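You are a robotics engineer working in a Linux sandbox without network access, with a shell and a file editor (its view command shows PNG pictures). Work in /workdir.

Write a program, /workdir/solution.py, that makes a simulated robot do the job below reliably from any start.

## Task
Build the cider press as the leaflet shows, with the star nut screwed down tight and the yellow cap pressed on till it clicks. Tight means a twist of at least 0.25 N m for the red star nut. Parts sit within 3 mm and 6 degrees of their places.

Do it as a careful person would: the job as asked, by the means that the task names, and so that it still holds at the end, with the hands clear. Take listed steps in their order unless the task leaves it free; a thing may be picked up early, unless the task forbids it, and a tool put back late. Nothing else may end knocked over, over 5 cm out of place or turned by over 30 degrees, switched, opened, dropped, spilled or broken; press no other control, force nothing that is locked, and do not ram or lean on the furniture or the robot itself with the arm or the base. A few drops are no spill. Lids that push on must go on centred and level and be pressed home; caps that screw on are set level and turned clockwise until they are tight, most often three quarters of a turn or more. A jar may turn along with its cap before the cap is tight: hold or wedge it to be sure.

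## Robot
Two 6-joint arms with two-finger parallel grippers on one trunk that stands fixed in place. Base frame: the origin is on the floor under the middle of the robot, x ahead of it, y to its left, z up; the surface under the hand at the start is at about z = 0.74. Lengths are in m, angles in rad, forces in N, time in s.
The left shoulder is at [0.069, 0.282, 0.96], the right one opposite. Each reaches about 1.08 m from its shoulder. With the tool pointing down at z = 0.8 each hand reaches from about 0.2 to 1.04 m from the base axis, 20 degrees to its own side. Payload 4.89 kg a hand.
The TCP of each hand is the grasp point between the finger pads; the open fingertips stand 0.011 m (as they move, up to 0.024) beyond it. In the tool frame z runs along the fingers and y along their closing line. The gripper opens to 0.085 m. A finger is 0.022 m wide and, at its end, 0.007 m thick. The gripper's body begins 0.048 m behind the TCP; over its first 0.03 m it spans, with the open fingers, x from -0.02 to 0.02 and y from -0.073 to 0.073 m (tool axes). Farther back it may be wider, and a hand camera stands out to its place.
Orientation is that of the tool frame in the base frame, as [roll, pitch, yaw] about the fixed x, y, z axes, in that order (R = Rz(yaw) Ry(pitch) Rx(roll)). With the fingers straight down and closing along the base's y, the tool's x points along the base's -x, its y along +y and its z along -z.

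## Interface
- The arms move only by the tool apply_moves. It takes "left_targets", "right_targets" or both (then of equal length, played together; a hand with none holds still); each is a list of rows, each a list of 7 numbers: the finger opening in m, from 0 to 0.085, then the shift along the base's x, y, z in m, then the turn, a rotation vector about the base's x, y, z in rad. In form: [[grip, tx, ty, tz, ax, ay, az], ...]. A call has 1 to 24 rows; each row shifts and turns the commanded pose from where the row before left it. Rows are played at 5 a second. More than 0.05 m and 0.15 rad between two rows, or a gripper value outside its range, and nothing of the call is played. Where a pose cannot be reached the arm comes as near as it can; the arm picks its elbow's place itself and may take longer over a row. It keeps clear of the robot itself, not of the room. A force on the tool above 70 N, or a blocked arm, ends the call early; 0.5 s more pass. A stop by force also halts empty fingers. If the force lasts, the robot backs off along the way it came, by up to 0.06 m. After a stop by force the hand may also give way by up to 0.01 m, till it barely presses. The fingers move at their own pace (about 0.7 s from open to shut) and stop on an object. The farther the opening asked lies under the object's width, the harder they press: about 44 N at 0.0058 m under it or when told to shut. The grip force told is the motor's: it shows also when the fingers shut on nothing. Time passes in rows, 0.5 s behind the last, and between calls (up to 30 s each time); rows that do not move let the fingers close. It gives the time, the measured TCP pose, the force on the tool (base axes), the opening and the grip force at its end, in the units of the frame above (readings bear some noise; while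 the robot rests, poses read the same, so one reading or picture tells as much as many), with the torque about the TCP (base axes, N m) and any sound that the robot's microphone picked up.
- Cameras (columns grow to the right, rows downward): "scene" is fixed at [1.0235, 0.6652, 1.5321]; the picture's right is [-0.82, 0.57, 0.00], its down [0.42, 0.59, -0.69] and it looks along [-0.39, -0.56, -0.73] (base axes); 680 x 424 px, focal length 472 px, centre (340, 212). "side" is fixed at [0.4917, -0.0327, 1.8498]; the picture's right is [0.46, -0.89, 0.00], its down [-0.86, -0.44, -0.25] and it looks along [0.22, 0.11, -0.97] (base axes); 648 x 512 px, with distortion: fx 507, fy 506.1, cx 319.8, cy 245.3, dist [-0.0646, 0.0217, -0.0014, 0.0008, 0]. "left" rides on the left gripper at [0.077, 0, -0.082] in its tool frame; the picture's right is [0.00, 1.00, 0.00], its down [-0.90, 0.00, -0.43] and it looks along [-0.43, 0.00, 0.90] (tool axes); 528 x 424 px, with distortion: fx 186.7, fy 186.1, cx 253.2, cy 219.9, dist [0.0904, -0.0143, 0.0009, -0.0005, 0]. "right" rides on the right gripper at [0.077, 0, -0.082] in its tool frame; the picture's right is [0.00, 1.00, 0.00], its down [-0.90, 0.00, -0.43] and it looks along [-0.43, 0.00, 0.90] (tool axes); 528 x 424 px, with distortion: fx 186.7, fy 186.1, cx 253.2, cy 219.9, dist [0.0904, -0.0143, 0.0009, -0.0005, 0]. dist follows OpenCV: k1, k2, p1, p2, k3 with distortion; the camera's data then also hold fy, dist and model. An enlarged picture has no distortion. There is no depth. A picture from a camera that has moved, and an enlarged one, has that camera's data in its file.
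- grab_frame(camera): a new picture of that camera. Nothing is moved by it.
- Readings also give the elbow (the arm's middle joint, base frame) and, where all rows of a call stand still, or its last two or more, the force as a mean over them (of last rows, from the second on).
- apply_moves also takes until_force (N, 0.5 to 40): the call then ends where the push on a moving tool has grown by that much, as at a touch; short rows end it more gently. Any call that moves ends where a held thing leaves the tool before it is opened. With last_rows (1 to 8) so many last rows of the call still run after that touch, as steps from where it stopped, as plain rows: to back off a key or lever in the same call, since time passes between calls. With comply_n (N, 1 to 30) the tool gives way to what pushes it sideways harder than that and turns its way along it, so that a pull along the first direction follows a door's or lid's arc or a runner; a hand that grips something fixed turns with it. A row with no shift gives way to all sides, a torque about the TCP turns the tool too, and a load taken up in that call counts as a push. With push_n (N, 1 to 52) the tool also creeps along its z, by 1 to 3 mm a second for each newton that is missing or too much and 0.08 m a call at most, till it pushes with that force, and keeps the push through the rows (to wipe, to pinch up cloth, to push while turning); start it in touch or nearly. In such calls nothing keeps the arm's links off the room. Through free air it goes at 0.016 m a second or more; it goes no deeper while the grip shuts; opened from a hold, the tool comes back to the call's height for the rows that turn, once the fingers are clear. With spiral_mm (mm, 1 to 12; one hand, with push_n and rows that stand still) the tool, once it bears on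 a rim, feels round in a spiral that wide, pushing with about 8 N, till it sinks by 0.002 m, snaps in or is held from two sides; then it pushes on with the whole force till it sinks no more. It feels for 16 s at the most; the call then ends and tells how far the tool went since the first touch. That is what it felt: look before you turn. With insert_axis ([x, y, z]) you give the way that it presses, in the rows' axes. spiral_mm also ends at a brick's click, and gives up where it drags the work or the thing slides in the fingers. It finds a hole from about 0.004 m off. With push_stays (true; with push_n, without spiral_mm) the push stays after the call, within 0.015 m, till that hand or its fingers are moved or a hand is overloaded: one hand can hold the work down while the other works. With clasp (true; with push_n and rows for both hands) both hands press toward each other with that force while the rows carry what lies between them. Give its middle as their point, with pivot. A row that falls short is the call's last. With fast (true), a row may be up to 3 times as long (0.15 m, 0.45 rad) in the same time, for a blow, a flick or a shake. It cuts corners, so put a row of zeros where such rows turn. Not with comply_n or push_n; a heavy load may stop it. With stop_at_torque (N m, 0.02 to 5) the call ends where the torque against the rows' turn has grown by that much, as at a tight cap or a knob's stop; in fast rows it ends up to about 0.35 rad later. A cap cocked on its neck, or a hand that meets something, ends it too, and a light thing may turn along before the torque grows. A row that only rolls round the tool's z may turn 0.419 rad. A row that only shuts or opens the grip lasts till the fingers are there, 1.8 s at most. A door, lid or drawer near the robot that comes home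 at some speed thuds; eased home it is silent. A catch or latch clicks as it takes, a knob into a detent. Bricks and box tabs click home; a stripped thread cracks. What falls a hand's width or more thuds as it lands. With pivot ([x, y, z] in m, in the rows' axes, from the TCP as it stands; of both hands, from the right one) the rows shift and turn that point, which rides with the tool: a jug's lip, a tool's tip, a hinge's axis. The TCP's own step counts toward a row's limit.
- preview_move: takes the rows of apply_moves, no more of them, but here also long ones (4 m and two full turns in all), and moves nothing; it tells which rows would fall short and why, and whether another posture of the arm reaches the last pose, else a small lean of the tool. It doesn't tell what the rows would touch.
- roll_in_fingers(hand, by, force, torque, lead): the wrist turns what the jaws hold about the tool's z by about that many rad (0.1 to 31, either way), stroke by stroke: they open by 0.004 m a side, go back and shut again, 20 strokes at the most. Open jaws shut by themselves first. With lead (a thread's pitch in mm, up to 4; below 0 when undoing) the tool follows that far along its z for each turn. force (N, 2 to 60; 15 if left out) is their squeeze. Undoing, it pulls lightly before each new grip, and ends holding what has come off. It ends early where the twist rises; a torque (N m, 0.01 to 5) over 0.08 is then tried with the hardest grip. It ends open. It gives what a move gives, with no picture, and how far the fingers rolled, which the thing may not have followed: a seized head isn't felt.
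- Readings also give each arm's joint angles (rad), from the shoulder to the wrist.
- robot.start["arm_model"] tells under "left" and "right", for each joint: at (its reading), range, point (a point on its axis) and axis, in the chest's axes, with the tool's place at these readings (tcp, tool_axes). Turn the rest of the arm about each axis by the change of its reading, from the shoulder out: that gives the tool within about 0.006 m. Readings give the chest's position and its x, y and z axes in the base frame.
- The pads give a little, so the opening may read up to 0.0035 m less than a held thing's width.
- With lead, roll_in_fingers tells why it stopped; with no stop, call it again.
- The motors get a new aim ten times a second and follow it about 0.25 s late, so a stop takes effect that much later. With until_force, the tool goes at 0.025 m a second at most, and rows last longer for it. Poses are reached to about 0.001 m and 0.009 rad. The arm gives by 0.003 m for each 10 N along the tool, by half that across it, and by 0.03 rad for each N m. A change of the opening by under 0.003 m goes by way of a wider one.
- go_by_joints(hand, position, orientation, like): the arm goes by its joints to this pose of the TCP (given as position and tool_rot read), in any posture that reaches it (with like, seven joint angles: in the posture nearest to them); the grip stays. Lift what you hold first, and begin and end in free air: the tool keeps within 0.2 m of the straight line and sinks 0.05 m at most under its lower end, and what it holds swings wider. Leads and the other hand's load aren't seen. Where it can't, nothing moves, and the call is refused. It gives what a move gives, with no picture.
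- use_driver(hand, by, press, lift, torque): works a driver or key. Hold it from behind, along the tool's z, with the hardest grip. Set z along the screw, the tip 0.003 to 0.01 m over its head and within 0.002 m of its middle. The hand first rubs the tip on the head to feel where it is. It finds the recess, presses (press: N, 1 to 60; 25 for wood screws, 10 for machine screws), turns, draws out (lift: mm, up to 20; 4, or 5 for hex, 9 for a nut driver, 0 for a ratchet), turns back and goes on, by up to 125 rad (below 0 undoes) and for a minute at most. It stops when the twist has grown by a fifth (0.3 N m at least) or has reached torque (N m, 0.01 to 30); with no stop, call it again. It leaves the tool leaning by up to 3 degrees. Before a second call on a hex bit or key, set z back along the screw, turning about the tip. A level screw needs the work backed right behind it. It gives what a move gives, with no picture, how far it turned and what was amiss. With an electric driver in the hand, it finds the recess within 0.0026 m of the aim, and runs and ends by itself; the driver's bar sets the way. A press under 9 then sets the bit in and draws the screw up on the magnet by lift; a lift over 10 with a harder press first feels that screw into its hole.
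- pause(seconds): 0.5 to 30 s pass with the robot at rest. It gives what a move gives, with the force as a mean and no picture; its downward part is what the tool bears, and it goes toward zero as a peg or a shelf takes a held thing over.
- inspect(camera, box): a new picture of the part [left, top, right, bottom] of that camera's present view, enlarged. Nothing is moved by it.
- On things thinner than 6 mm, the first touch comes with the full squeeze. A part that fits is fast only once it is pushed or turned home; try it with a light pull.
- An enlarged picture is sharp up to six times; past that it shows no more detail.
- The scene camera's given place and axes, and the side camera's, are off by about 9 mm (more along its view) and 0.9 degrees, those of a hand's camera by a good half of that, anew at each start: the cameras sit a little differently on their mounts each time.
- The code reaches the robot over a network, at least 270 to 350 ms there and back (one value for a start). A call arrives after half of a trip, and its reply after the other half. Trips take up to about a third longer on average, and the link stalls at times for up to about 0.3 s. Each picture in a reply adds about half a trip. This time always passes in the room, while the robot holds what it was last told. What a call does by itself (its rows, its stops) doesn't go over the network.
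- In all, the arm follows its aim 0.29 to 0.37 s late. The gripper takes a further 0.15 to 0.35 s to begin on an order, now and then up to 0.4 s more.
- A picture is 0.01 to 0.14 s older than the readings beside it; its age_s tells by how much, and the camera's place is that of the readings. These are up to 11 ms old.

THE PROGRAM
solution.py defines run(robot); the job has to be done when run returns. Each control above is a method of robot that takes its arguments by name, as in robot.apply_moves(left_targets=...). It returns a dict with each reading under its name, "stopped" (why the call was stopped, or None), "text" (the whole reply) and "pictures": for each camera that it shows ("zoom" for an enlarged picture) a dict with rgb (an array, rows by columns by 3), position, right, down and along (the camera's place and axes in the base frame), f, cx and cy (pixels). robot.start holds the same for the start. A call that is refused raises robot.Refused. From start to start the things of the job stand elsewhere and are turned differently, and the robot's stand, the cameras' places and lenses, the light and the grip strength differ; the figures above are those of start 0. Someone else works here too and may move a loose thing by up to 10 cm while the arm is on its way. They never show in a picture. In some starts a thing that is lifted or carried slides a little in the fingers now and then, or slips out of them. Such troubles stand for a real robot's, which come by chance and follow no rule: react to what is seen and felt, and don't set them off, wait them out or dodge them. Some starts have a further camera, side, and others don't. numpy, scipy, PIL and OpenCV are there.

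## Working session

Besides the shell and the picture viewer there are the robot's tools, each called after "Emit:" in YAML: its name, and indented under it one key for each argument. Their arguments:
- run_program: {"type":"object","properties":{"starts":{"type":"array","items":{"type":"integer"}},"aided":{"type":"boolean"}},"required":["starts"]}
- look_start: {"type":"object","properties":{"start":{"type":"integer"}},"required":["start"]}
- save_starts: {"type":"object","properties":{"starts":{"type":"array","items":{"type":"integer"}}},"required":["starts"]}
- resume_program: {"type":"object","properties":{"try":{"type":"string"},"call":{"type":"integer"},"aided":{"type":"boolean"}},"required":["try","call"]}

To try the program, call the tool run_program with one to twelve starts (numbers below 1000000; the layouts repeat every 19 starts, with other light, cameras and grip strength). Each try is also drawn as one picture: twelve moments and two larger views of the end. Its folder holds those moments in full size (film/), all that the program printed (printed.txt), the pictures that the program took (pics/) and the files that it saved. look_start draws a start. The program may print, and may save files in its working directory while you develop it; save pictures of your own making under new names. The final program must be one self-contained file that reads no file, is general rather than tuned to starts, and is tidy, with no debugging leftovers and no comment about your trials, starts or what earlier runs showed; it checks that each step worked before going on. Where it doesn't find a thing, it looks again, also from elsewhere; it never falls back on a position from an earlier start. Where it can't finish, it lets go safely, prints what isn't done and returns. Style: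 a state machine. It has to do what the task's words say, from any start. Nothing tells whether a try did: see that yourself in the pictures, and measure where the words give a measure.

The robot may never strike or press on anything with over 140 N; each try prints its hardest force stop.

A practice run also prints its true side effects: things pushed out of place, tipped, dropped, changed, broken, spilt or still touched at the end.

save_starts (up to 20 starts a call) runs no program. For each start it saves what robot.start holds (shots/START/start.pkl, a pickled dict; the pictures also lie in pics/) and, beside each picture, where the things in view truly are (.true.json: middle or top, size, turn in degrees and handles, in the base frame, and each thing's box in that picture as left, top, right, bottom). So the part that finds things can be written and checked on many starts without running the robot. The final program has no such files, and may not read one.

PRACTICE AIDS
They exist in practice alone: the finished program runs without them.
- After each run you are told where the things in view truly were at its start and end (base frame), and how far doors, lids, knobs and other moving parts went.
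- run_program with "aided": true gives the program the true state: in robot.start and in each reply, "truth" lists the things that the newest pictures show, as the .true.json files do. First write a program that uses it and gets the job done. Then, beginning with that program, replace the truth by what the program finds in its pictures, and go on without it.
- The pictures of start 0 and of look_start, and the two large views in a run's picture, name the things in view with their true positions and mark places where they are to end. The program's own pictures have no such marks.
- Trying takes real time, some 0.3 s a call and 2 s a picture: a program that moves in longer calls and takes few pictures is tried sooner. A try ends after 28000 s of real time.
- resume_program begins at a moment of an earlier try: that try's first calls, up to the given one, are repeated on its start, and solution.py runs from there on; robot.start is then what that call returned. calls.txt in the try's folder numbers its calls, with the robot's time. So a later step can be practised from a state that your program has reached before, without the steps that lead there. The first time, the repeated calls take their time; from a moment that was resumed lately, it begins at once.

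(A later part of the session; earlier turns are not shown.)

```bash
cd /workdir && cat src/d_arm.py src/a_shapes.py
```

```text
# ---------------------------------------------------------------- arms

UPPER_ARM, FOREARM, WRIST_SIDE, WRIST_AHEAD, HAND = 0.425, 0.392, 0.134, 0.1, 0.242
ROW_SHIFT, ROW_TURN, MAX_ROWS, MAX_ROLL = 0.045, 0.135, 24, 2.8
STILL = np.zeros(6)


class Trouble(Exception):
    """Something did not go as planned; the state machine decides what follows."""


class NoWay(Trouble):
    """A move was not begun, for want of reach or room."""


def eased(length):
    """Fractions of a way of so many rows, with a gentle start and end."""
    count = int(np.ceil(length + min(1.2, length)))
    ranks = np.arange(count) + 0.5
    speeds = np.minimum(1, np.minimum(ranks, count - ranks) / 1.25)
    return np.cumsum(speeds) / speeds.sum()


def rows_for(change):
    return max(norm(change[:3]) / ROW_SHIFT, norm(change[3:]) / ROW_TURN, 1e-6)


class Rig:
    """The robot and its newest readings."""

    def __init__(self, robot):
        self.robot, self.now, self.heard = robot, dict(robot.start), []
        self.arms = [Arm(self, "left", 1), Arm(self, "right", -1)]

    def call(self, control, **arguments):
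        try:
            reply = getattr(self.robot, control)(**arguments)
        except self.robot.Refused as refusal:
            raise Trouble(f"the robot refused: {refusal}") from refusal
        self.now.update(reply)
        self.heard += [line for line in reply["text"].splitlines() if "heard" in line]
        return reply

    def clicked(self):
        return any("snap" in line or "click" in line for line in self.heard)

    def play(self, moves, **options):
        """Plays each arm's rows together and tells why they ended early, if they did."""
        count = max(map(len, moves.values()))
        calls = -(-count // MAX_ROWS)
        for part in np.array_split(np.arange(count), calls):
            targets = {f"{arm.name}_targets": [[float(arm.grip), *map(float, rows[k] if k < len(rows) else STILL)]
                                               for k in part] for arm, rows in moves.items()}
            self.call("apply_moves", **targets, **options)
            for arm in moves:
                arm.check_load()
            if self.now["stopped"]:
                return self.now["stopped"]
        return None


class Arm:
    """One arm with its gripper and camera.

    Its joints are swing, shoulder, elbow and the tool's pitch, side lean and roll.
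    """

    def __init__(self, rig, name, side):
        self.rig, self.name, self.side = rig, name, side
        self.base = np.array([0.06, 0.42 * side, 0.96])
        self.rest = shift(0.40, 0.68 * side, 1.16) @ spin(z=0.5 * side) @ DOWN
        self.optics = rig.now["pictures"][name]
        self.lens = Lens()
        self.grip = OPEN
        self.load, self.hold, self.held_width = None, None, None

    def reading(self, name):
        return np.array(self.rig.now[f"{self.name}_{name}"], float)

    @property
    def pose(self):
        return pose_of(self.reading("position"), Rotation.from_euler("xyz", self.reading("tool_rot")).as_rotvec())

    @property
    def width(self):
        return float(np.clip(self.reading("width"), 0, OPEN))

    @property
    def roll(self):
        return self.solve(self.pose, slack=0.5)[5]

    def heading(self, point):
        """The direction in which the arm reaches for a point."""
        reach = point[:2] - self.base[:2]
        return np.arctan2(reach[1], reach[0]) + self.side * np.arcsin(min(1, WRIST_SIDE / norm(reach)))

    def solve(self, pose, slack=0.0):
        """The joints for a tool pose, or None if it is out of reach."""
        wrist = pose[:3, 3] - HAND * pose[:3, 2]
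        swing = self.heading(wrist)
        back = spin(z=-swing)[:3, :3]
        axes, (ahead, _, up) = back @ (pose @ DOWN)[:3, :3], back @ (wrist - self.base)
        pitch, lean, roll = np.arctan2(axes[0, 2], axes[2, 2]), -np.arcsin(axes[1, 2]), np.arctan2(*axes[1, :2])
        ahead, up = ahead - WRIST_AHEAD * np.cos(pitch), up + WRIST_AHEAD * np.sin(pitch)
        cosine = (ahead ** 2 + up ** 2 - UPPER_ARM ** 2 - FOREARM ** 2) / (2 * UPPER_ARM * FOREARM)
        elbow = np.arccos(np.clip(cosine, -1, 1))
        if not (0.25 - slack < elbow < 2.6 + slack and abs(roll) < MAX_ROLL + slack and abs(lean) < 1 + slack):
            return None
        shoulder = np.arctan2(ahead, up) - np.arctan2(FOREARM * np.sin(elbow), UPPER_ARM + FOREARM * np.cos(elbow))
        return np.array([swing, shoulder, elbow, pitch, lean, roll])

    def frames(self, joints):
        """The tool's pose and points along the forearm and the wrist."""
        swing, shoulder, elbow, pitch, lean, roll = joints
        bend = UPPER_ARM * np.array([np.sin(shoulder), 0, np.cos(shoulder)])
        end = bend + FOREARM * np.array([np.sin(shoulder + elbow), 0, np.cos(shoulder + elbow)])
        across = end - (0, self.side * WRIST_SIDE, 0)
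        wrist = across + WRIST_AHEAD * np.array([np.cos(pitch), 0, -np.sin(pitch)])
        base = pose_of(self.base, (0, 0, swing))
        tool = base @ pose_of(wrist, (0, pitch, 0)) @ spin(x=lean) @ spin(z=roll) @ DOWN @ shift(z=HAND)
        chain = [(bend + end) / 2, end, across, wrist]
        return tool, carry(base, np.vstack([np.linspace(a, b, 5) for a, b in zip(chain, chain[1:])]))

    def room(self, joints, scene, width, limit=0.02, loaded=False):
        """How far the arm, and its load if asked, stays from the things of a scene."""
        tool, bones = self.frames(joints)
        for thing, place in [*scene, BENCH]:
            limit = min(limit, thing.distance(carry(inv(place), bones), 0.1) - 0.065)
        scene = [*scene, BENCH, TRUNK]
        limit = clearance(gripper(width), tool, scene, limit)
        return clearance(self.load, tool @ self.hold, scene, limit) if loaded and self.load else limit

    def reachable(self, pose):
        """The pose, drawn toward the arm's base as far as its reach requires."""
        inward = np.r_[unit(self.base[:2] - pose[:2, 3]), 0]
        for distance in np.arange(0, 0.4, 0.015):
            nearer = pose_of(inward * distance) @ pose
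            if self.solve(nearer) is not None:
                return nearer
        return None

    def routes(self, start, goal):
        """Ways between two postures, from the straight one to ever higher and wider ones."""
        yield [start, goal]
        ends = [self.frames(joints)[0] for joints in (start, goal)]
        top = max(end[2, 3] for end in ends)
        for swerve in (0.0, 0.1, -0.1, 0.2, -0.2):
            for height in np.arange(top, max(top + 0.05, 1.26), 0.03):
                raised = [self.reachable(shift(z=height - end[2, 3]) @ end) for end in ends]
                if all(pose is not None for pose in raised):
                    first, last = (self.solve(pose) for pose in raised)
                    detour = [(first + last) / 2 + (swerve * self.side, 0, 0, 0, 0, 0)] if swerve else []
                    yield [start, first, *detour, last, goal]

    def route(self, start, goal, scene):
        """The postures of a way that keeps clear of the scene."""
        width = self.width if self.load else max(self.width, self.grip)
        ends = [(self.frames(joints)[0][:3, 3], self.room(joints, scene, width, loaded=True))
                for joints in (start, goal)]
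        best, least = None, -np.inf
        for corners in self.routes(start, goal):
            margin = 0.0
            samples = np.vstack([np.linspace(a, b, int(2.5 * self.length(a, b)) + 2)[1:]
                                 for a, b in zip(corners, corners[1:])])[:-1]
            for joints in samples[np.argsort(np.arange(len(samples)) % 5, kind="stable")]:
                place = self.frames(joints)[0][:3, 3]
                wanted = min(0.018, *(room - 0.004 + 0.3 * norm((place - end)[:2]) for end, room in ends))
                margin = min(margin, (self.room(joints, scene, width, loaded=True) - wanted) / np.clip(wanted, 0.002, 0.012))
                if margin <= least:
                    break
            if margin > least:
                best, least = corners, margin
            if least >= 0:
                break
        if least < -1:
            raise NoWay(f"the {self.name} arm finds no clear way")
        return best

    def length(self, start, goal):
        """How many rows a straight way between two postures takes."""
        poses = [self.frames(joints)[0] for joints in np.linspace(start, goal, 9)]
        return 8 * max(rows_for(gap(a, b)) for a, b in zip(poses, poses[1:]))

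    def rows_to(self, pose, scene):
        start, goal = self.solve(self.pose, slack=0.5), self.solve(pose, slack=0.1)
        if start is None or goal is None:
            raise NoWay(f"a place is out of the {self.name} arm's reach")
        corners = self.route(start, goal, scene)
        poses = [self.pose] + [self.frames(a + (b - a) * part)[0] for a, b in zip(corners, corners[1:])
                               if norm(b - a) > 1e-4 for part in eased(self.length(a, b))]
        return [gap(a, b) for a, b in zip(poses, poses[1:])]

    def play(self, rows, **options):
        stop = self.rig.play({self: rows}, **options)
        if stop and not options:
            raise Trouble(f"the {self.name} arm was stopped: {stop}")
        return stop

    def travel(self, pose, scene):
        """Goes to a pose by a clear way and comes to rest there."""
        self.play(self.rows_to(pose, scene) + [STILL] * 2)
        if norm(gap(self.pose, pose)[:3]) > 0.012:
            raise Trouble(f"the {self.name} arm fell short of its aim")

    def glide(self, *poses, pace=1.0, rest=1):
        """Goes straight from pose to pose."""
        rows = []
        for start, end in zip((self.pose, *poses), poses):
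            change = gap(start, end)
            rows += [change * part for part in np.diff(eased(rows_for(change) / pace), prepend=0)]
        self.play(rows + [STILL] * rest)

    def turn(self, angle, **options):
        """Turns about the vertical, anticlockwise as seen from above."""
        count = int(abs(angle) / ROW_TURN) + 1
        return self.play([(0, 0, 0, 0, 0, angle / count)] * count, **options)

    def feel_down(self, steps, force, aside=(0, 0)):
        """Sinks by these steps, the first of them slanted; true if a touch of that force ended it."""
        rows = np.outer(steps, (0, 0, -1, 0, 0, 0))
        rows[0, :2] = aside
        return bool(self.play(rows, until_force=force))

    def set_grip(self, width):
        self.grip = width
        self.play([STILL])

    def close_on(self, width):
        self.set_grip(0.0)
        if abs(self.width - width + 0.0005) > 0.0025:
            raise Trouble("the fingers did not close on it")

    def take(self, body):
        self.load, self.held_width = body, self.width

    def let_go(self, width):
        self.load = None
        self.set_grip(width)

    def check_load(self):
        if self.load and (self.width < self.held_width - 0.006 or "left the tool" in (self.rig.now["stopped"] or "")):
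            self.load = None
            raise Trouble(f"the {self.name} hand lost what it held")

    def picture(self, points):
        """An enlarged picture that shows these points."""
        local = carry(inv(self.pose @ self.lens.mount), points)
        rays = np.clip(local[:, :2] / np.maximum(local[:, 2:], 0.02), -1.2, 1.2)
        optics, size = self.optics, np.array(self.optics["rgb"].shape[1::-1])
        pixels = rays * (1 + optics["dist"][0] * dot(rays, rays))[:, None] * optics["f"] + (optics["cx"], optics["cy"])
        half = size / 2 * np.clip(((np.ptp(pixels, axis=0) + 8) / size).max(), 1 / 6, 0.8)
        middle = np.clip((pixels.min(0) + pixels.max(0)) / 2, half, size - half)
        reply = self.rig.call("inspect", camera=self.name, box=[int(value) for value in (*middle - half, *middle + half)])
        return View(reply["pictures"]["zoom"], self.lens, self.pose, self.width)

    def look_at(self, point, radius, height, scene, turn=0.0, lean=0.0):
        """Goes above a point and takes a picture of its surroundings."""
        for extra in (0.0, 0.04, 0.08, 0.13):
            pose = self.reachable(pose_of(point, (0, 0, self.heading(point) + turn)) @ spin(y=-lean)
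                                  @ shift(z=height + extra) @ DOWN)
            if pose is not None and self.room(self.solve(pose), scene, OPEN) >= 0.02:
                self.play(self.rows_to(pose, scene) + [STILL] * 2)
                return self.picture(point + np.c_[polygon(radius, 12), np.zeros(12)])
        raise NoWay(f"the {self.name} camera finds no place to look from")
"""Builds the cider press of the leaflet with two arms and their hand cameras.

A state machine (class Job) surveys the table, calibrates the cameras on the pan
and then takes each step of the leaflet through find, pick, place, fasten and
check. Things are located by fitting their shapes to the edges in the pictures.
Poses are 4x4 matrices in the base frame; lengths are in m and angles in rad.
"""
import itertools
from collections import namedtuple
from contextlib import suppress
from functools import lru_cache

import cv2
import numpy as np
from numpy.linalg import inv, norm
from scipy import ndimage
from scipy.optimize import least_squares
from scipy.spatial.transform import Rotation

DEG = np.pi / 180
TABLE = 0.74
ROUND = 18
HERE = np.eye(4)


# ---------------------------------------------------------------- poses

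def pose_of(position=(0, 0, 0), turn=(0, 0, 0)):
    pose = np.eye(4)
    pose[:3, :3] = cv2.Rodrigues(np.array(turn, float))[0]
    pose[:3, 3] = position
    return pose


def shift(x=0.0, y=0.0, z=0.0):
    return pose_of((x, y, z))


def spin(x=0.0, y=0.0, z=0.0):
    return pose_of(turn=(x, y, z))


def turn_of(pose):
    return Rotation.from_matrix(pose[:3, :3]).as_rotvec()


def twist_of(pose):
    return np.r_[pose[:3, 3], turn_of(pose)]


def gap(start, end):
    """Shift and turn, in base axes, that lead from one pose to another."""
    return np.r_[end[:3, 3] - start[:3, 3], turn_of(end @ inv(start))]


def carry(pose, points):
    return points @ pose[:3, :3].T + pose[:3, 3]


def unit(vectors):
    return vectors / (norm(vectors, axis=-1, keepdims=True) + 1e-12)


def dot(a, b):
    return (a * b).sum(-1)


def yaw_of(pose):
    return np.arctan2(pose[1, 0] - pose[0, 1], pose[0, 0] + pose[1, 1])


def lean_of(pose):
    return np.arccos(np.clip(pose[2, 2], -1, 1))


def around(count, radius=0.0, first=0.0):
    return [spin(z=first + k * 2 * np.pi / count) @ shift(radius) for k in range(count)]


def levelled(pose, height):
    return shift(*pose[:2, 3], height) @ spin(z=yaw_of(pose))


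# ---------------------------------------------------------------- shapes

def polygon(apothem, sides):
    angles = (np.arange(sides) + 0.5) * 2 * np.pi / sides
    return np.c_[np.cos(angles), np.sin(angles)] * apothem / np.cos(np.pi / sides)


def circle(radius):
    return polygon(radius, 64 if radius > 0.04 else 32)


def rectangle(half_x, half_y):
    return np.array([(half_x, half_y), (-half_x, half_y), (-half_x, -half_y), (half_x, -half_y)])


class Prism:
    """A convex piece between two level outlines, or a hole of that shape."""

    def __init__(self, outline, low, high, top=None, at=HERE, chamfer=0.0,
                 hole=False, dark=False, tint=None):
        self.hole, self.dark, self.chamfer, self.tint = hole or dark, dark, chamfer, tint
        count = len(outline)
        self.low = carry(at, np.c_[outline, np.full(count, low)])
        self.high = carry(at, np.c_[outline if top is None else top, np.full(count, high)])
        self.up = at[:3, 2]
        walls = unit(np.cross(np.roll(self.low, -1, 0) - self.low, self.high - self.low))
        self.walls = walls * np.sign(dot(walls, self.low - self.low.mean(0)))[:, None]

    def planes(self):
        normals = np.r_[self.walls, [self.up, -self.up]]
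        return np.c_[normals, dot(normals, np.r_[self.low, self.high[:1], self.low[:1]])]

    def edges(self, spacing):
        """Rows of point, direction, the normals of both faces, and sharpness."""
        walls = -self.walls if self.hole else self.walls
        rows = []
        for k in range(len(walls)):
            lines = [(self.high[k - 1], self.high[k], self.up, walls[k - 1], True)]
            if self.dark or not self.hole:
                lines.append((self.low[k - 1], self.low[k], -self.up, walls[k - 1], True))
            if not self.hole:
                lines.append((self.low[k], self.high[k], walls[k], walls[k - 1], len(walls) == 4))
            for start, end, face, other, sharp in lines:
                count = int(norm(end - start) / spacing) + 1
                along = unit(end - start)
                rows += [(*(start + (end - start) * (i + 0.5) / count), *along, *face, *other, sharp)
                         for i in range(count)]
        return np.array(rows)


def within(prisms, rows):
    inside = np.zeros(len(rows), bool)
    for planes in (prism.planes() for prism in prisms):
        inside |= (rows[:, :3] @ planes[:, :3].T < planes[:, 3] + 1e-5).all(1)
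    return inside


class Body:
    """A rigid thing: its edges as a camera sees them and its convex solids.

    turns is the number of turns about its axis that look alike, ROUND for any.
    A reversible body also looks alike upside down.
    """

    def __init__(self, tint, shapes, solids=None, gaps=(), spacing=0.004, turns=1, reversible=False):
        self.tint, self.shapes, edges = tint, shapes, []
        for shape in shapes:
            rows = shape.edges(spacing)
            covers = [other for other in shapes if not (other is shape or other.hole or shape.hole)]
            buried = within(covers, rows) & ~within([other for other in shapes if other.hole], rows)
            edges.append(rows[~buried & ~within(gaps, rows)])
        counts = [len(rows) for rows in edges]
        self.points, self.along, self.face, self.other, sharp = np.hsplit(np.vstack(edges), [3, 6, 9, 12])
        self.sharp = sharp[:, 0] > 0
        self.chamfer = np.repeat([shape.chamfer for shape in shapes], counts) * self.sharp
        self.dark = np.repeat([shape.dark for shape in shapes], counts)
        self.tints = np.repeat([shape.tint or tint for shape in shapes], counts)
        solids = solids or [shape for shape in shapes if not shape.hole]
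        planes = [solid.planes() for solid in solids]
        self.planes = np.vstack(planes)
        self.firsts = np.cumsum([0] + [len(rows) for rows in planes[:-1]])
        self.solid_tints = np.array([solid.tint or tint for solid in solids])
        self.hull = np.vstack([solid.edges(0.006)[:, :3] for solid in solids])
        self.bound()
        self.round, self.turns = turns == ROUND, around(turns)
        flip = shift(z=self.upper[2]) @ spin(y=np.pi)
        self.alike = self.turns + [flip @ turn for turn in self.turns if reversible]

    def bound(self):
        self.lower, self.upper = self.hull.min(0), self.hull.max(0)
        self.middle = (self.lower + self.upper) / 2
        self.radius = norm(self.hull - self.middle, axis=1).max()

    def distance(self, points, limit):
        """Least distance of the points from the solids, looked at up to the limit."""
        near = points[((points > self.lower - limit) & (points < self.upper + limit)).all(1)]
        if not len(near):
            return limit
        heights = near @ self.planes[:, :3].T - self.planes[:, 3]
        return min(limit, np.maximum.reduceat(heights, self.firsts, 1).min())

    def crossings(self, points, rays):
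        """Where each line enters and leaves each solid, in ray lengths; infinite for a miss."""
        slopes = rays @ self.planes[:, :3].T + 1e-12
        lengths = (self.planes[:, 3] - points @ self.planes[:, :3].T) / slopes
        enter = np.maximum.reduceat(np.where(slopes < 0, lengths, -np.inf), self.firsts, 1)
        leave = np.minimum.reduceat(np.where(slopes > 0, lengths, np.inf), self.firsts, 1)
        return np.where(enter < leave, [enter, leave], np.inf)


class Group(Body):
    """Things that are fitted as one, in the axes of the given pose."""

    def __init__(self, origin, things):
        parts = [(body, inv(origin) @ pose) for body, pose in things]
        for name in ("points", "hull"):
            setattr(self, name, np.vstack([carry(pose, getattr(body, name)) for body, pose in parts]))
        for name in ("along", "face", "other"):
            setattr(self, name, np.vstack([getattr(body, name) @ pose[:3, :3].T for body, pose in parts]))
        for name in ("sharp", "chamfer", "dark", "tints", "solid_tints"):
            setattr(self, name, np.concatenate([getattr(body, name) for body, _ in parts]))
        self.planes = np.vstack([(body.planes * (1, 1, 1, -1)) @ inv(pose) * (1, 1, 1, -1) for body, pose in parts])
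        starts = np.cumsum([0] + [len(body.planes) for body, _ in parts])
        self.firsts = np.concatenate([body.firsts + start for (body, _), start in zip(parts, starts)])
        self.bound()


class Thing:
    """A body and where it is; the pose is None as long as that is not known."""

    def __init__(self, body, pose=None):
        self.body, self.pose = body, pose

    def __iter__(self):
        return iter((self.body, self.pose))

    @property
    def middle(self):
        return carry(self.pose, self.body.middle)

    def outline(self, margin=0.0):
        points = self.body.hull + margin * unit(self.body.hull - self.body.middle)
        return carry(self.pose, points)


def clearance(body, pose, scene, limit=0.02):
    """Least distance between a body and the things of a scene, up to the limit."""
    middle = carry(pose, body.middle)
    for thing, place in scene:
        if norm(carry(place, thing.middle) - middle) < body.radius + thing.radius + limit:
            relative = inv(place) @ pose
            limit = min(thing.distance(carry(relative, body.hull), max(limit, 0)),
                        body.distance(carry(inv(relative), thing.hull), max(limit, 0)), limit)
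    return limit


def wall(inner, outer, low, high, sides):
    """A ring, as convex pieces."""
    slope = np.tan(np.pi / sides)
    piece = np.array([(outer, outer * slope), (inner, inner * slope),
                      (inner, -inner * slope), (outer, -outer * slope)])
    return [Prism(piece, low, high, at=at) for at in around(sides)]


def rod(radius, low, high, **more):
    return Prism(circle(radius), low, high, **more)


def box(half_x, half_y, low, high, **more):
    return Prism(rectangle(half_x, half_y), low, high, **more)


# ---------------------------------------------------------------- the kit

FLOOR, BOSS_TOP, SHOULDER, SPINDLE_TOP = 0.045, 0.051, 0.192, 0.216
SPOUT = shift(y=-0.1038)
SLOTS = around(10, 0.0615)
RACK_SLOTS = [shift(0.044 * i, 0.054 * j, 0.006) for j in (-0.5, 0.5) for i in range(-2, 3)]


def make_pan():
    spindle = [rod(0.0068, BOSS_TOP, SHOULDER, tint="steel"),
               rod(0.0068, SHOULDER, 0.197, top=circle(0.0045), chamfer=0.0015, tint="steel"),
               rod(0.0045, 0.197, SPINDLE_TOP, chamfer=0.0012, tint="steel")]
    boss = Prism(polygon(0.0495, 10), FLOOR, BOSS_TOP, chamfer=0.0025)
    shapes = [rod(0.093, 0.049, 0.055), rod(0.0887, FLOOR, 0.055, hole=True),
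              Prism(polygon(0.047, 10), BOSS_TOP - 0.0001, BOSS_TOP),
              rod(0.0201, 0.040, 0.055, at=SPOUT), rod(0.0163, FLOOR, 0.055, at=SPOUT, hole=True)]
    legs = [box(0.012, 0.007, 0.0, 0.040, at=at) for at in around(3, 0.088, 90 * DEG)]
    solids = [rod(0.0925, 0.040, FLOOR), boss, rod(0.0195, 0.040, 0.055, at=SPOUT)]
    return Body("red", shapes + spindle, solids + wall(0.0887, 0.0922, FLOOR, 0.055, 24) + legs + spindle,
                gaps=[box(0.019, 0.008, 0.0, 0.06, at=shift(y=-0.089))])


def make_hoop():
    lugs = [box(0.011, 0.008, 0.001, 0.0155, at=at, chamfer=0.0008) for at in around(2, 0.085)]
    return Body("iron", [rod(0.074, 0.0, 0.016, chamfer=0.0008), rod(0.0566, 0.013, 0.016, hole=True)] + lugs,
                wall(0.0566, 0.0734, 0.013, 0.016, 24) + wall(0.070, 0.0734, 0.0, 0.013, 24) + lugs, turns=2)


PAN = make_pan()
HOOP = make_hoop()
FOOT = Body("iron", [Prism(polygon(0.072, 10), 0.0, 0.016), Prism(polygon(0.050, 10), 0.0, 0.016, hole=True)]
            + [box(0.0058, 0.0148, 0.0, 0.016, at=at, dark=True) for at in SLOTS],
            wall(0.050, 0.072, 0.0, 0.016, 10), spacing=0.006, turns=10, reversible=True)
STAVE = Body("wood", [box(0.0055, 0.0145, 0.0, 0.100, chamfer=0.0012)], spacing=0.003, turns=2, reversible=True)
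RACK = Body("wood", [box(0.1121, 0.0552, 0.0, 0.018)], spacing=0.006, turns=2)
PLATE = Body("wood", [rod(0.054, 0.0, 0.012, chamfer=0.0008), rod(0.017, 0.012, 0.089, chamfer=0.0008),
                      rod(0.0076, 0.0, 0.089, dark=True)], turns=ROUND)
BLOCK = Body("wood", [box(0.048, 0.018, 0.0, 0.022, chamfer=0.0007), rod(0.0077, 0.0, 0.022, dark=True)],
             spacing=0.003, turns=2, reversible=True)
THRUST = Body("brass", [rod(0.017, 0.0, 0.010, chamfer=0.0008), rod(0.0075, 0.0, 0.009, hole=True)],
              turns=ROUND, reversible=True)
NUT = Body("red", [rod(0.016, 0.0, 0.022, chamfer=0.0007), rod(0.0072, 0.0, 0.022, dark=True)]
           + [box(0.012, 0.005, 0.010, 0.0215, at=at, chamfer=0.0022) for at in around(4, 0.026)],
           spacing=0.002, turns=4)
STRAINER = Body("steel", [rod(0.0095, 0.0, 0.010, chamfer=0.002), rod(0.014, 0.010, 0.012),
                          rod(0.006, 0.012, 0.030, chamfer=0.0015), rod(0.006, 0.030, 0.0335, top=circle(0.0048))],
                spacing=0.002, turns=ROUND)
CAP = Body("yellow", [rod(0.0098, 0.0, 0.014, chamfer=0.0015), rod(0.0098, 0.014, 0.018, top=circle(0.008)),
                      rod(0.0052, 0.0, 0.009, dark=True)], spacing=0.002, turns=ROUND)
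LEAFLET = Body("paper", [Prism(rectangle(0.17, 0.235) + (0.16, 0), 0.0, 0.30,
                               top=rectangle(0.01, 0.235) + (0.16, 0))], spacing=0.02)
BENCH = Thing(Body("table", [box(0.5, 1.0, -0.1, -0.002)], spacing=1), shift(0.7, 0, TABLE))
TRUNK = Thing(Body("iron", [box(0.15, 0.56, 0.0, 0.3)], spacing=1), shift(0.03, 0, 0.75))


# ---------------------------------------------------------------- the gripper

OPEN = 0.085
CAMERA = shift(0.077, 0, -0.082) @ spin(y=-np.arcsin(0.4303)) @ spin(z=90 * DEG)
DOWN = spin(y=np.pi)


def fingertip(width):
    """How far the fingertips stand beyond the TCP."""
    return np.sqrt(0.0571 ** 2 - (0.0376 - (OPEN - width) / 2) ** 2) - 0.032


@lru_cache(None)
def gripper_of(millimetres):
    width = millimetres / 1000
    side, tip = width / 2, fingertip(width)
    knuckle = np.array([np.interp(width, (0.011, 0.03, OPEN), values)
                        for values in ((0.059, 0.061, 0.062), (-0.066, -0.071, -0.087))])

    def link(start, end, thickness):
        along = unit(np.subtract(end, start)) * thickness / 2
        across = np.array([-along[1], along[0]])
        return [start - along / 2 + across, start - along / 2 - across, end + along - across, end + along + across]

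    profiles = [
        (0.011, [(side, tip), (side + 0.007, tip), (side + 0.007, tip - 0.037), (side, tip - 0.037)]),
        (0.011, [(side + 0.007, tip - 0.002), (side + 0.0135, tip - 0.007),
                 (side + 0.0135, tip - 0.037), (side + 0.007, tip - 0.037)]),
        (0.0145, rectangle(0.013, 0.009) + (side + 0.013, tip - 0.046)),
        (0.0195, link((side + 0.0078, tip - 0.043), (0.0127, -0.076), 0.011)),
        (0.0175, link((side + 0.026, tip - 0.049), knuckle, 0.014)),
        (0.0175, link(knuckle, (0.03, -0.095), 0.014))]
    sideways = spin(z=90 * DEG) @ spin(x=90 * DEG)
    pieces = [Prism(np.array(profile), -half, half, at=flip @ sideways)
              for half, profile in profiles for flip in around(2)]
    pieces += [box(0.013, 0.02, -0.102, -0.048), Prism(polygon(0.039, 12), -0.2, -0.102),
               box(0.03, 0.036, -0.102, -0.08), Prism(polygon(0.055, 12), -0.30, -0.185),
               box(0.013, 0.017, -0.121, -0.084, at=shift(-0.042)),
               box(0.0185, 0.014, -0.117, -0.083, at=shift(0.0825)),
               box(0.025, 0.01, -0.14, -0.112, at=shift(0.06))]
    return Body("iron", pieces, spacing=0.05), Body("iron", pieces[:13], spacing=0.05)


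def gripper(width):
    return gripper_of(round(width * 1000))[0]


def fingers(width):
    return gripper_of(round(width * 1000))[1]
```

```bash
cd /workdir && cat src/b_vision.py src/c_detect.py
```

```text
# ---------------------------------------------------------------- fitting shapes to pictures

COLOURS = {name: np.log(np.add(rgb, 10.0)) for name, rgb in dict(
    table=(115, 118, 122), iron=(58, 59, 62), steel=(165, 168, 172), paper=(215, 215, 215),
    red=(175, 50, 50), wood=(190, 145, 95), brass=(190, 158, 50), yellow=(235, 210, 60)).items()}
GREY = np.full(3, 1 / 3)
TRIALS = np.r_[np.zeros((1, 6)), np.random.default_rng(0).normal(size=(1500, 6))]

# score tells how well the edges agree, proof the same for those that show each shift and turn.
Fit = namedtuple("Fit", "pose score seen information proof", defaults=(0.0, 0, np.zeros((6, 6)), np.zeros(6)))
Edges = namedtuple("Edges", "points normals steps response weights")


@lru_cache(None)
def cue(inside, outside):
    """Weights of log colour that tell one tint from another, 1 for the usual contrast."""
    if inside == outside or "steel" in (inside, outside) or {inside, outside} == {"iron", "table"}:
        return np.zeros(3)
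    contrast = COLOURS[inside] - COLOURS[outside]
    weights = contrast - 0.9 * contrast.mean()
    return weights / (weights @ contrast)


class View:
    """An enlarged picture of a hand camera, with the hand's pose at that moment."""

    def __init__(self, picture, lens, tool, width):
        self.lens, self.tool, self.width = lens, tool, width
        self.focal, self.centre = picture["f"], np.array([picture["cx"], picture["cy"]])
        self.levels = {0: np.log(picture["rgb"].astype(np.float32) + 10)}
        self.size = np.array(picture["rgb"].shape[1::-1])

    @property
    def camera(self):
        return self.tool @ self.lens.mount

    def project(self, points):
        local = carry(inv(self.camera), points)
        return local[..., :2] / np.maximum(local[..., 2:], 1e-3) * self.focal + self.centre

    def shows(self, points, border=3):
        pixels = self.project(points)
        return ((pixels > border) & (pixels < self.size - 1 - border)).all(-1)

    def colours(self, points, blur=0):
        if blur not in self.levels:
            self.levels[blur] = cv2.GaussianBlur(self.levels[0], (0, 0), blur / 2)
        return self.sample(self.levels[blur], points)

    def sample(self, image, points):
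        pixels = self.project(points).astype(np.float32)
        return cv2.remap(image, pixels, None, cv2.INTER_LINEAR, borderMode=cv2.BORDER_REPLICATE)

    def visible_edges(self, body, pose, scene):
        """Points on the edges in view, their directions and outward normals, cues and weights."""
        eye = self.camera[:3, 3]
        sight = unit(carry(inv(pose), eye) - body.points)
        front, side = dot(body.face, sight), dot(body.other, sight)
        outline = (front > 0) != (side > 0)
        crease = (front > 0) & (side > 0) & body.sharp & (body.chamfer < 0.0014)
        across = np.abs(dot(body.along, sight)) < 0.96
        keep = np.flatnonzero((outline | crease) & across & self.shows(carry(pose, body.points)))
        outline, face, other, sight = outline[keep], body.face[keep], body.other[keep], sight[keep]
        normals = unit(np.cross(body.along[keep], sight))
        normals *= np.sign(dot(normals, np.where(outline[:, None], face + other, other)))[:, None]
        inset = body.chamfer[keep] * np.minimum(dot(normals, face), dot(normals, other))
        points = body.points[keep] - (normals * (inset * outline)[:, None]
                                      + (face + other) * (body.chamfer[keep] * ~outline / 2)[:, None])
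        probes = carry(pose, body.points[keep] + 0.0007 * np.where(outline[:, None], normals, face + other))
        hidden = np.zeros(len(keep), bool)
        behind, depth = np.full(len(keep), "table", "U6"), np.full(len(keep), -np.inf)
        for side in (-0.002, 0.0025):
            rays = (carry(pose, points + side * normals) - eye) @ self.tool[:3, :3]
            hidden |= np.isfinite(fingers(self.width).crossings(self.lens.mount[None, :3, 3], rays)[0]).any(1)
        rays = unit(eye - probes)
        for thing, place in [(body, pose), *scene]:
            if not len(keep) or norm(np.cross(rays, carry(place, thing.middle) - eye), axis=1).min() > thing.radius:
                continue
            enter, lengths = thing.crossings(carry(inv(place), probes), rays @ place[:3, :3])
            hidden |= ((lengths > 0.0025) & (enter < norm(eye - probes, axis=1)[:, None])).any(1)
            lengths[lengths > 0.0025] = -np.inf
            nearer = lengths.max(1) > depth
            behind[nearer] = thing.solid_tints[lengths.argmax(1)][nearer]
            depth = np.maximum(depth, lengths.max(1))
        tints = body.tints[keep]
        cues = np.array([cue(*pair) for pair in zip(tints, np.where(outline, behind, tints))]).reshape(-1, 3)
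        cues[body.dark[keep] & ~cues.any(1)] = 1.6 * GREY
        cues[body.dark[keep] & (behind == "table")] = 1.6 * GREY
        weights = np.where(cues.any(1), 1.0, np.where(outline, 0.6, 0.35))
        turn = pose[:3, :3].T
        return [values[~hidden] for values in
                (carry(pose, points), body.along[keep] @ turn, normals @ turn, cues, weights)]

    def render(self, scene):
        """The range and the tint of the known things, for each fourth pixel."""
        pixels = np.dstack(np.meshgrid(*(np.arange(1.5, length, 4) for length in self.size)))
        rays = unit(np.dstack([(pixels - self.centre) / self.focal, np.ones(pixels.shape[:2])])) @ self.camera[:3, :3].T
        eye = self.camera[:3, 3]
        ranges, tints = np.full(rays.shape[:2], 9.0), np.full(rays.shape[:2], "table", "U6")
        for body, pose in [*scene, (fingers(self.width), self.tool)]:
            near = norm(np.cross(rays, carry(pose, body.middle) - eye), axis=2) < body.radius
            enter = np.abs(body.crossings(carry(inv(pose), eye)[None], rays[near] @ pose[:3, :3])[0])
            tints[near] = np.where(enter.min(1) < ranges[near], body.solid_tints[enter.argmin(1)], tints[near])
            ranges[near] = np.minimum(ranges[near], enter.min(1))
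        return ranges, tints

    def measure(self, body, pose, scene, span):
        """How much the picture looks like each edge of the body, along the edge's normal."""
        points, along, normals, cues, weights = self.visible_edges(body, pose, scene)
        if not len(points):
            return None
        pixel = carry(inv(self.camera), points)[:, 2] / self.focal
        steps = np.maximum(span / 12, 0.7 * pixel)
        offsets = (np.arange(-15, 16) * steps[:, None])[..., None] * normals[:, None]
        blur = int(min(8, np.median(steps / pixel)))
        profile = sum(self.colours((points + along * steps[:, None] * tap)[:, None] + offsets, blur)
                      for tap in (-2.5, 0, 2.5)) / 3
        fall = -5 * ndimage.gaussian_filter1d(profile, 1.1, axis=1, order=1, mode="nearest")
        response = np.where(cues.any(1)[:, None], dot(fall, cues[:, None]), 2.2 * np.abs(fall @ GREY))
        return Edges(points, normals, steps, np.maximum(response, 0), weights)


def fit(views, body, pose, freedom, span, scene=(), frame=None):
    """Moves a body till its edges lie on those of the pictures.

    freedom gives the expected shifts and turns about the axes of frame (the base's
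    axes at the body if left out), span how far off the edges may be at first.
    """
    frame = pose_of(pose[:3, 3]) if frame is None else frame
    sigma = np.r_[np.maximum(freedom, 1e-7), 0.00012]
    start, twist, fine = inv(frame) @ pose, np.zeros(7), 0
    while fine < 3:
        pivot = frame @ pose_of(twist[:3])
        pose = pivot @ pose_of(turn=twist[3:6]) @ start
        found = [edges for edges in (view.measure(body, pose, scene, span) for view in views) if edges]
        if sum(len(edges.points) for edges in found) < 8:
            return Fit(pose)
        points, normals, steps, response, weights = map(np.concatenate, zip(*found))
        normals = normals @ pivot[:3, :3]
        slopes = np.c_[normals, np.cross(carry(inv(pivot), points), normals), weights > 0.5]
        rows = np.arange(len(points))
        if span > 0.0012:
            twist[:6] += search(slopes[:, :6], steps, response, weights, twist[:6], sigma[:6], span)
            span /= 2
            continue
        fine += 1
        inner = response[:, 1:-1]
        peaks = np.tanh(2 * inner) * (inner >= response[:, :-2]) * (inner > response[:, 2:])
        best = 1 + (peaks * np.exp(-0.5 * (np.arange(-14, 15) * fine / 9) ** 2)).argmax(1)
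        before, peak, after = (response[rows, best + k] for k in (-1, 0, 1))
        offsets = (best - 15 + np.clip((after - before) / (4 * peak - 2 * before - 2 * after + 1e-9), -0.5, 0.5)) * steps
        noise = np.hypot(0.00015, 0.6 * steps)
        trust = weights * np.tanh(2 * peak) ** 2 * min(1, 60 * len(found) / weights.sum()) / noise ** 2
        change = np.r_[np.zeros(6), twist[6]]
        for _ in range(5):
            robust = trust / (1 + ((offsets - slopes @ change) / noise) ** 2)
            information = slopes.T @ (slopes * robust[:, None])
            change = np.linalg.solve(information + np.diag(sigma ** -2),
                                     slopes.T @ (robust * offsets) - np.r_[twist[:6], 0] / sigma ** 2)
        twist = np.r_[twist[:6] + change[:6], change[6]]
    agreement = np.tanh(3 * peak) * np.exp(-0.125 * ((offsets - slopes @ change) / noise) ** 2)
    information = information[:6, :6] - np.outer(information[:6, 6], information[6, :6]) / (
        information[6, 6] + sigma[6] ** -2)
    leverage = (slopes[:, :6] * weights[:, None]) ** 2 + 1e-12
    return Fit(frame @ pose_of(twist[:3], twist[3:6]) @ start, np.average(agreement, weights=weights ** 2),
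               len(points), information, agreement @ leverage / leverage.sum(0))


def search(slopes, steps, response, weights, twist, sigma, span):
    """The change of pose, of many tried, that puts the most edges on a response."""
    chosen = slice(None, None, len(steps) // 300 + 1)
    slopes, steps, weights = slopes[chosen], steps[chosen], weights[chosen]
    reward = ndimage.gaussian_filter1d(np.tanh(2 * response[chosen]), 0.8, axis=1)
    reward = (reward - reward.mean(1, keepdims=True)) * (weights / weights.sum())[:, None]
    reward[:, [0, -1]] = 0
    spread = np.linalg.cholesky(inv(slopes.T @ slopes / len(steps) / (0.3 * span) ** 2 + np.diag(sigma ** -2)))
    best = np.zeros(6)
    for scale, count in ((1, None), (0.35, 500), (0.15, 300)):
        trials = best + scale * TRIALS[:count] @ spread.T
        columns = np.clip(np.rint(trials @ slopes.T / steps).astype(int) + 15, 0, 30)
        scores = reward[np.arange(len(steps)), columns].sum(1) - 0.004 * dot((twist + trials) / sigma, (twist + trials) / sigma)
        best = trials[scores.argmax()]
    return best


def lying(offset, turn=0.0, height=0.0):
    """The freedom of a thing that rests on a level surface."""
    return np.array([offset, offset, height, 0, 0, turn])


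def seen_in_fingers(view, body, pose, scene, height_known):
    """The pose of a held body: as it was gripped or, if the picture speaks against that, as it has slid."""
    pads = view.tool @ shift(z=fingertip(view.width) - 0.008)
    pads = pads @ spin(y=np.arctan2(-pads[2, 0], -pads[2, 2]))
    firm, sag, swing = np.array([0.0006, 0.0004, 0.0004, 0.006, 0.008, 0.006]), np.eye(6)[2], np.eye(6)[4]
    slides = [(0.08 * swing, 0.012, 0.05)] if height_known else [(0.004 * sag, 0.008, 0.15), (0.08 * swing, 0.012, 0.15)]
    slides.append((np.array([0.003, 0, 0.003 * (not height_known), 0, 0.15, 0]), 0.02, 0.25))

    def trial(freedom, span, doubt):
        found = fit([view], body, pose, firm + freedom, span, scene, pads)
        strain = (twist_of(inv(pads) @ found.pose @ inv(pose) @ pads) / (firm + freedom))[::2]
        merit = 0.7 * found.proof[[2, 4]].mean() + 0.3 * found.score
        return merit - doubt - 0.02 * strain @ strain, found.seen, found.pose if merit > 0.42 else pose

    trials = [trial(0, 0.002, 0)]
    merit, seen, _ = trials[0]
    if height_known or merit < 0.6:
        trials += [trial(*slide) for slide in slides]
    return max(trials, key=lambda trial: trial[0] - (trial[1] < 0.7 * seen))[2]


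class Lens:
    """Where a hand's camera sits on its tool."""

    def __init__(self):
        self.mount = CAMERA


def calibrate(views, pan):
    """Finds the mount of a camera, and the pan's pose as its arm measures it, from views of the pan."""
    lens, usual = views[0].lens, np.r_[0.005, 0.005, 0.008, [0.7 * DEG] * 3]
    for span in (0.012, 0.003, 0.002):
        freedom = np.r_[[span] * 3, span * 2, span * 2, span * 8]
        fits = [(view, fit([view], PAN, pan, freedom, span)) for view in views]
        sights = [(view, inv(view.camera) @ found.pose, inv(view.camera) @ pose_of(found.pose[:3, 3]),
                   np.linalg.cholesky(found.information + 1e-6 * np.eye(6)).T)
                  for view, found in fits if found.score > 0.3]
        first = twist_of(inv(CAMERA) @ lens.mount)

        def adopt(values):
            twist = first + values[6:]
            lens.mount = CAMERA @ pose_of(twist[:3], twist[3:])
            return pose_of(values[:3]) @ pan @ spin(*values[3:6])

        def misfit(values):
            place = adopt(values)
            errors = [root @ twist_of(inv(view.camera @ frame) @ place @ inv(view.camera @ seen) @ view.camera @ frame)
                      for view, seen, frame, root in sights]
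            return np.concatenate([*errors, [(place[2, 3] - TABLE) / 0.002], place[:2, 2] / 0.002,
                                   (first + values[6:]) / usual])

        pan = adopt(least_squares(misfit, np.zeros(12), x_scale=0.01, loss="soft_l1", f_scale=3).x)
    return pan, min(fit([view], PAN, pan, lying(0), 0).score for view in views)


# ---------------------------------------------------------------- finding things on the table

CELL = 0.003
CHROMA = np.array([[1, -1, 0] / np.sqrt(2), [1, 1, -2] / np.sqrt(6)]).T


def roughness(colours):
    grey = colours.mean(2)
    return cv2.blur(np.abs(cv2.GaussianBlur(grey, (0, 0), 0.7) - cv2.GaussianBlur(grey, (0, 0), 2)), (5, 5))


def likeness(colours, rough, tint, pixel):
    """How much each spot of a picture, with pixels of the given size, looks like the tint: 0 to 1."""
    chroma, grey = colours @ CHROMA, colours.mean(2)
    plain = np.exp(-(norm(chroma, axis=2) / 0.35) ** 4)
    if tint == "steel":
        return np.tanh(rough / 0.025) * plain
    if tint == "iron":
        near = cv2.medianBlur((grey * 40).astype(np.uint8), min(255, int(0.12 / pixel) | 1)) / 40
        return np.clip((near - grey + 0.1) / 0.6, 0, 1) * plain
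    usual = COLOURS[tint] @ CHROMA
    hue = np.arccos(np.clip(unit(chroma) @ unit(usual), -1, 1))
    return np.clip((norm(chroma, axis=2) / norm(usual) - 0.15) / 0.4, 0, 1) * np.exp(-(hue / (30 * DEG)) ** 4)


def slopes_of(image):
    """The gradient of an image, as complex numbers."""
    across, down = (cv2.Sobel(np.float32(image), -1, *order, scale=0.25) for order in ((1, 0), (0, 1)))
    return across + 1j * down


def correlate(image, kernel):
    return sum(cv2.filter2D(np.float32(part(image)), -1, np.float32(part(kernel)))
               for part in (np.real, np.imag)[:1 + np.iscomplexobj(image)])


class Plan:
    """The views drawn from above, as a level at the given height would look."""

    def __init__(self, views, height, corner=(0.2, -0.76), size=(0.92, 1.52)):
        self.views, self.corner = views, np.array(corner)
        x, y = np.meshgrid(*(low + np.arange(0, length, CELL) for low, length in zip(corner, size)))
        self.points = np.dstack([x, y, np.full(x.shape, TABLE + height)])
        self.colours, self.rough = np.zeros(x.shape + (3,), np.float32), np.zeros(x.shape, np.float32)
        steepest = np.zeros(x.shape)
        for view in views:
            steep = unit(view.camera[:3, 3] - self.points)[..., 2] * view.shows(self.points)
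            better = steep > steepest
            self.colours[better] = view.colours(self.points, 2)[better]
            self.rough[better] = view.sample(roughness(view.levels[0]), self.points)[better]
            steepest = np.maximum(steep, steepest)
        self.known = ndimage.binary_erosion(steepest > 0, iterations=2)
        self.slopes = slopes_of(self.colours.mean(2)) * self.known

    def covered(self, things):
        """The cells on which the things stand."""
        mask = np.zeros(self.known.shape, np.uint8)
        for body, pose in things:
            mask |= footprint(body, shift(*-self.corner) @ pose, mask.shape)
        return mask > 0

    def peaks(self, scores, turns, apart):
        """The best matches among score maps for several turns, from the best one down."""
        best = np.max(scores, 0)
        while True:
            cell = np.unravel_index(best.argmax(), best.shape)
            turn = turns[np.argmax([score[cell] for score in scores])]
            yield best[cell], shift(*self.points[cell][:2], TABLE) @ spin(z=turn)
            best[norm(self.points - self.points[cell], axis=2) < apart] = -1

    def seeds(self, body, turns, taken, band=0.01):
        """The poses at which the colour and the outline of the body's footprint match best."""
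        free = self.known & ~self.covered(taken)
        colour = np.where(free, likeness(self.colours, self.rough, body.tint, CELL), 0.25)
        lines = free * np.tanh(abs(self.slopes) / 0.1) * np.exp(2j * np.angle(self.slopes))
        half = int((norm(body.hull[:, :2], axis=1).max() + band) / CELL) + 2
        scores = []
        for turn in turns:
            inside = footprint(body, shift(half * CELL, half * CELL) @ spin(z=turn), (2 * half + 1,) * 2)
            depth = (ndimage.distance_transform_edt(inside) - ndimage.distance_transform_edt(1 - inside)) * CELL
            inner = np.where(depth > band, 0.3, 1.0) * inside
            outer = (depth < -1.1 * CELL) * (depth > -band - CELL)
            rim = slopes_of(inside)
            scores.append(correlate(colour, inner / inner.sum() - outer / outer.sum())
                          + correlate(lines, abs(rim) * np.exp(2j * np.angle(rim)) / abs(rim).sum()))
        return self.peaks(scores, turns, 0.015)

    def detect(self, body, scene):
        """The best place for a body that stands on the table and is not yet in the scene."""
        period = 2 * np.pi / len(body.turns)
        angles = np.linspace(0, period, 1 if body.round else int(period * min(20, body.radius / 0.005)), endpoint=False)
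        best = Fit(None)
        for match, pose in itertools.islice(self.seeds(body, angles, scene), 5):
            view = max(self.views, key=lambda view: view.shows(carry(pose, body.hull)).mean()
                       - norm(view.camera[:2, 3] - pose[:2, 3]))
            span = 0.02 if body.tint == "iron" else 0.013
            found = fit([view], body, pose, lying(span / 2, 0 if body.round else 0.06, 0.002), span, scene)
            score = found.score * min(1, 0.4 + match * 0.75, found.seen / 30)
            if score > best.score:
                best = found._replace(score=score, pose=levelled(found.pose, TABLE))
        return best

    def leaflet(self):
        """The leaflet's pose, from its lower edge: a long step up to bright paper with drawings on it."""
        grey = self.colours.mean(2)
        paper = self.known * np.clip((grey - np.median(grey[self.known])) / 0.3, 0, 1)
        drawn = np.tanh(cv2.blur(self.rough, (15, 15)) / 0.025) * cv2.dilate(paper, np.ones((9, 9)))
        steps = np.tanh(abs(self.slopes) / 0.15) * np.exp(1j * np.angle(self.slopes))
        grid = np.mgrid[-80:81, -80:81][::-1] * CELL
        turns, scores = np.arange(-0.6, 0.6, 0.015), []
        for turn in turns:
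            ahead, aside = np.tensordot(spin(z=-turn)[:2, :2], grid, 1)
            edge, face = ((abs(aside) < 0.21) & (low < ahead) & (ahead < high) for low, high in ((-CELL, CELL), (0, 0.08)))
            scores.append(correlate(steps, edge * np.exp(1j * turn) / edge.sum()) * correlate(drawn, face / face.sum()))
        return next(self.peaks(scores, turns, 0))


def footprint(body, pose, shape):
    mask = np.zeros(shape, np.uint8)
    for piece in sorted(body.shapes, key=lambda piece: piece.hole):
        if not piece.hole or (body.tint == "iron") != piece.dark:
            corners = carry(pose, np.r_[piece.low, piece.high])[:, :2] / CELL
            cv2.fillConvexPoly(mask, cv2.convexHull(np.rint(corners * 16).astype(np.int32)),
                               int(not piece.hole), shift=4)
    return mask


# ---------------------------------------------------------------- finding a lost part, however it lies

LOOKALIKES = [{"wood", "brass", "yellow"}, {"red"}, {"iron", "steel"}]


class Volume:
    """How much each spot of a box of space looks like a thing of one tint that is not in the scene."""

    def __init__(self, views, tint, scene, lower, upper, cell):
        self.views, self.scene, self.cell = views, scene, cell
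        self.lower = np.maximum(lower, (-9, -9, TABLE - cell))
        self.points = np.stack(np.meshgrid(*(np.arange(low, high, cell) for low, high in zip(self.lower, upper)),
                                           indexing="ij"), -1)
        spots = self.points.reshape(len(self.points), -1, 3)
        total, count = np.zeros((2, *spots.shape[:2]))
        similar = ["paper", *next(group for group in LOOKALIKES if tint in group)]
        for view in views:
            ranges, tints = view.render(scene)
            ranges, explained = (cv2.resize(np.float32(image), view.size, interpolation=cv2.INTER_NEAREST) for image in
                                 (ndimage.minimum_filter(ranges, 2), ndimage.maximum_filter(np.isin(tints, similar), 3)))
            colours = cv2.GaussianBlur(view.levels[0], (0, 0), 1)
            pixel = (view.camera[2, 3] - TABLE) / view.focal
            evidence = np.interp(likeness(colours, roughness(view.levels[0]), tint, pixel), (0.15, 0.6), (-1.5, 1))
            evidence = np.minimum(evidence, 1 - explained)
            evidence = np.where(colours.min(2) > np.log(225), np.maximum(evidence, 0), evidence)
            seen = view.shows(spots) & (norm(spots - view.camera[:3, 3], axis=2) < view.sample(ranges, spots))
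            total += seen * view.sample(np.float32(evidence), spots)
            count += seen
        self.field = (total / np.maximum(count, 3)).reshape(self.points.shape[:3])
        self.field[..., 0] = -1.5

    def support(self, points):
        """The mean of the field over each set of points."""
        cells = np.moveaxis((points - self.lower) / self.cell, -1, 0)
        return ndimage.map_coordinates(self.field, cells, order=1, cval=-1.5).mean(-1)

    def footing(self, body, pose):
        """1 for a pose in which the body can rest; less for one in the air, or for an iron ring on edge."""
        air = max(0, clearance(body, pose, [*self.scene, BENCH], 0.05) - 0.002)
        flat = min(1, 0.2 + 1.2 * abs(pose[2, 2])) if body.tint == "iron" else 1
        return flat / (1 + (air / (0.004 + self.cell)) ** 2)

    def guesses(self, body):
        """Poses at which the body covers much of the field: different ones, the best first."""
        random = np.random.default_rng(0)
        inner = filling(body)
        weights = np.clip(ndimage.uniform_filter(self.field, 3), 1e-4, 1).ravel() ** 2
        turns = Rotation.concatenate([Rotation.random(12000, random_state=0), Rotation.from_euler(
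            "ZYZ", np.c_[random.uniform(0, 7, 12000), random.choice([0, 0, 1, 1, 2], 12000) * np.pi / 2,
                         random.integers(2, size=12000) * np.pi / 2])]).as_matrix()
        places = (random.choice(self.points.reshape(-1, 3), len(turns), p=weights / weights.sum())
                  - np.einsum("nij,nj->ni", turns, random.choice(inner, len(turns))))
        scores = self.support(inner @ turns.swapaxes(1, 2) + places[:, None])
        places, turns, scores = (values[np.argsort(-scores)[:1000]] for values in (places, turns, scores))
        for reach in np.geomspace(0.006, 0.001, 30):
            moved = places + random.normal(size=places.shape) * reach / 2
            turned = Rotation.from_rotvec(random.normal(size=places.shape) * min(0.03, reach / body.radius / 2)
                                          ).as_matrix() @ turns
            tried = self.support(inner @ turned.swapaxes(1, 2) + moved[:, None])
            better = tried > scores
            places[better], turns[better], scores[better] = moved[better], turned[better], tried[better]
        while scores.max() > 0:
            best = scores.argmax()
            pose = pose_of(places[best], Rotation.from_matrix(turns[best]).as_rotvec()) @ pose_of(-body.middle)
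            yield pose
            apart = norm(places - places[best], axis=1)
            agreement = np.einsum("nij,kij->nk", turns, np.array([pose @ turn for turn in body.alike])[:, :3, :3]).max(1)
            scores[apart < body.radius + 0.01] *= 0.9
            scores[(apart < 0.012) & (agreement > 1 + 2 * np.cos(0.5))] = 0

    def locate(self, body, hints=()):
        """Fits the body at the hints and at the best guesses; the results, the best first."""
        results = []
        likely = (pose for pose in self.guesses(body) if self.footing(body, pose) > 0.25)
        for pose in [*hints, *itertools.islice(likely, 20)]:
            views = [view for view in self.views if view.shows(carry(pose, body.middle))]
            tilt = min(0.2, 0.006 / body.radius)
            found = fit(views, body, pose, (0.004, 0.004, 0.004, tilt, tilt, tilt), 0.008, self.scene,
                        pose_of(carry(pose, body.middle)))
            support = self.support(carry(found.pose, filling(body) + body.middle)[None])[0]
            trust = min(1, found.seen / 50, 0.8 + support / 2 + found.seen / 5000) * self.footing(body, found.pose)
            results.append(found._replace(score=found.score * trust, pose=tidied(body, found.pose)))
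        return sorted(results, key=lambda found: -found.score)


@lru_cache(None)
def filling(body):
    """Points spread through a body, from its middle."""
    points = np.random.default_rng(0).uniform(body.lower, body.upper, (3000, 3))
    heights = np.maximum.reduceat(points @ body.planes[:, :3].T - body.planes[:, 3], body.firsts, 1)
    return points[heights.min(1) < 0][:80] - body.middle


def tidied(body, pose):
    """The pose with the body's axis upward if it may be, and level if it stands on the table."""
    pose = max((pose @ turn for turn in body.alike), key=lambda pose: pose[2, 2])
    if lean_of(pose) < 0.12 and abs(pose[2, 3] - TABLE) < 0.005:
        return levelled(pose, TABLE)
    return pose @ spin(z=np.arctan2(pose[2, 1], pose[2, 0])) if body.round else pose
```

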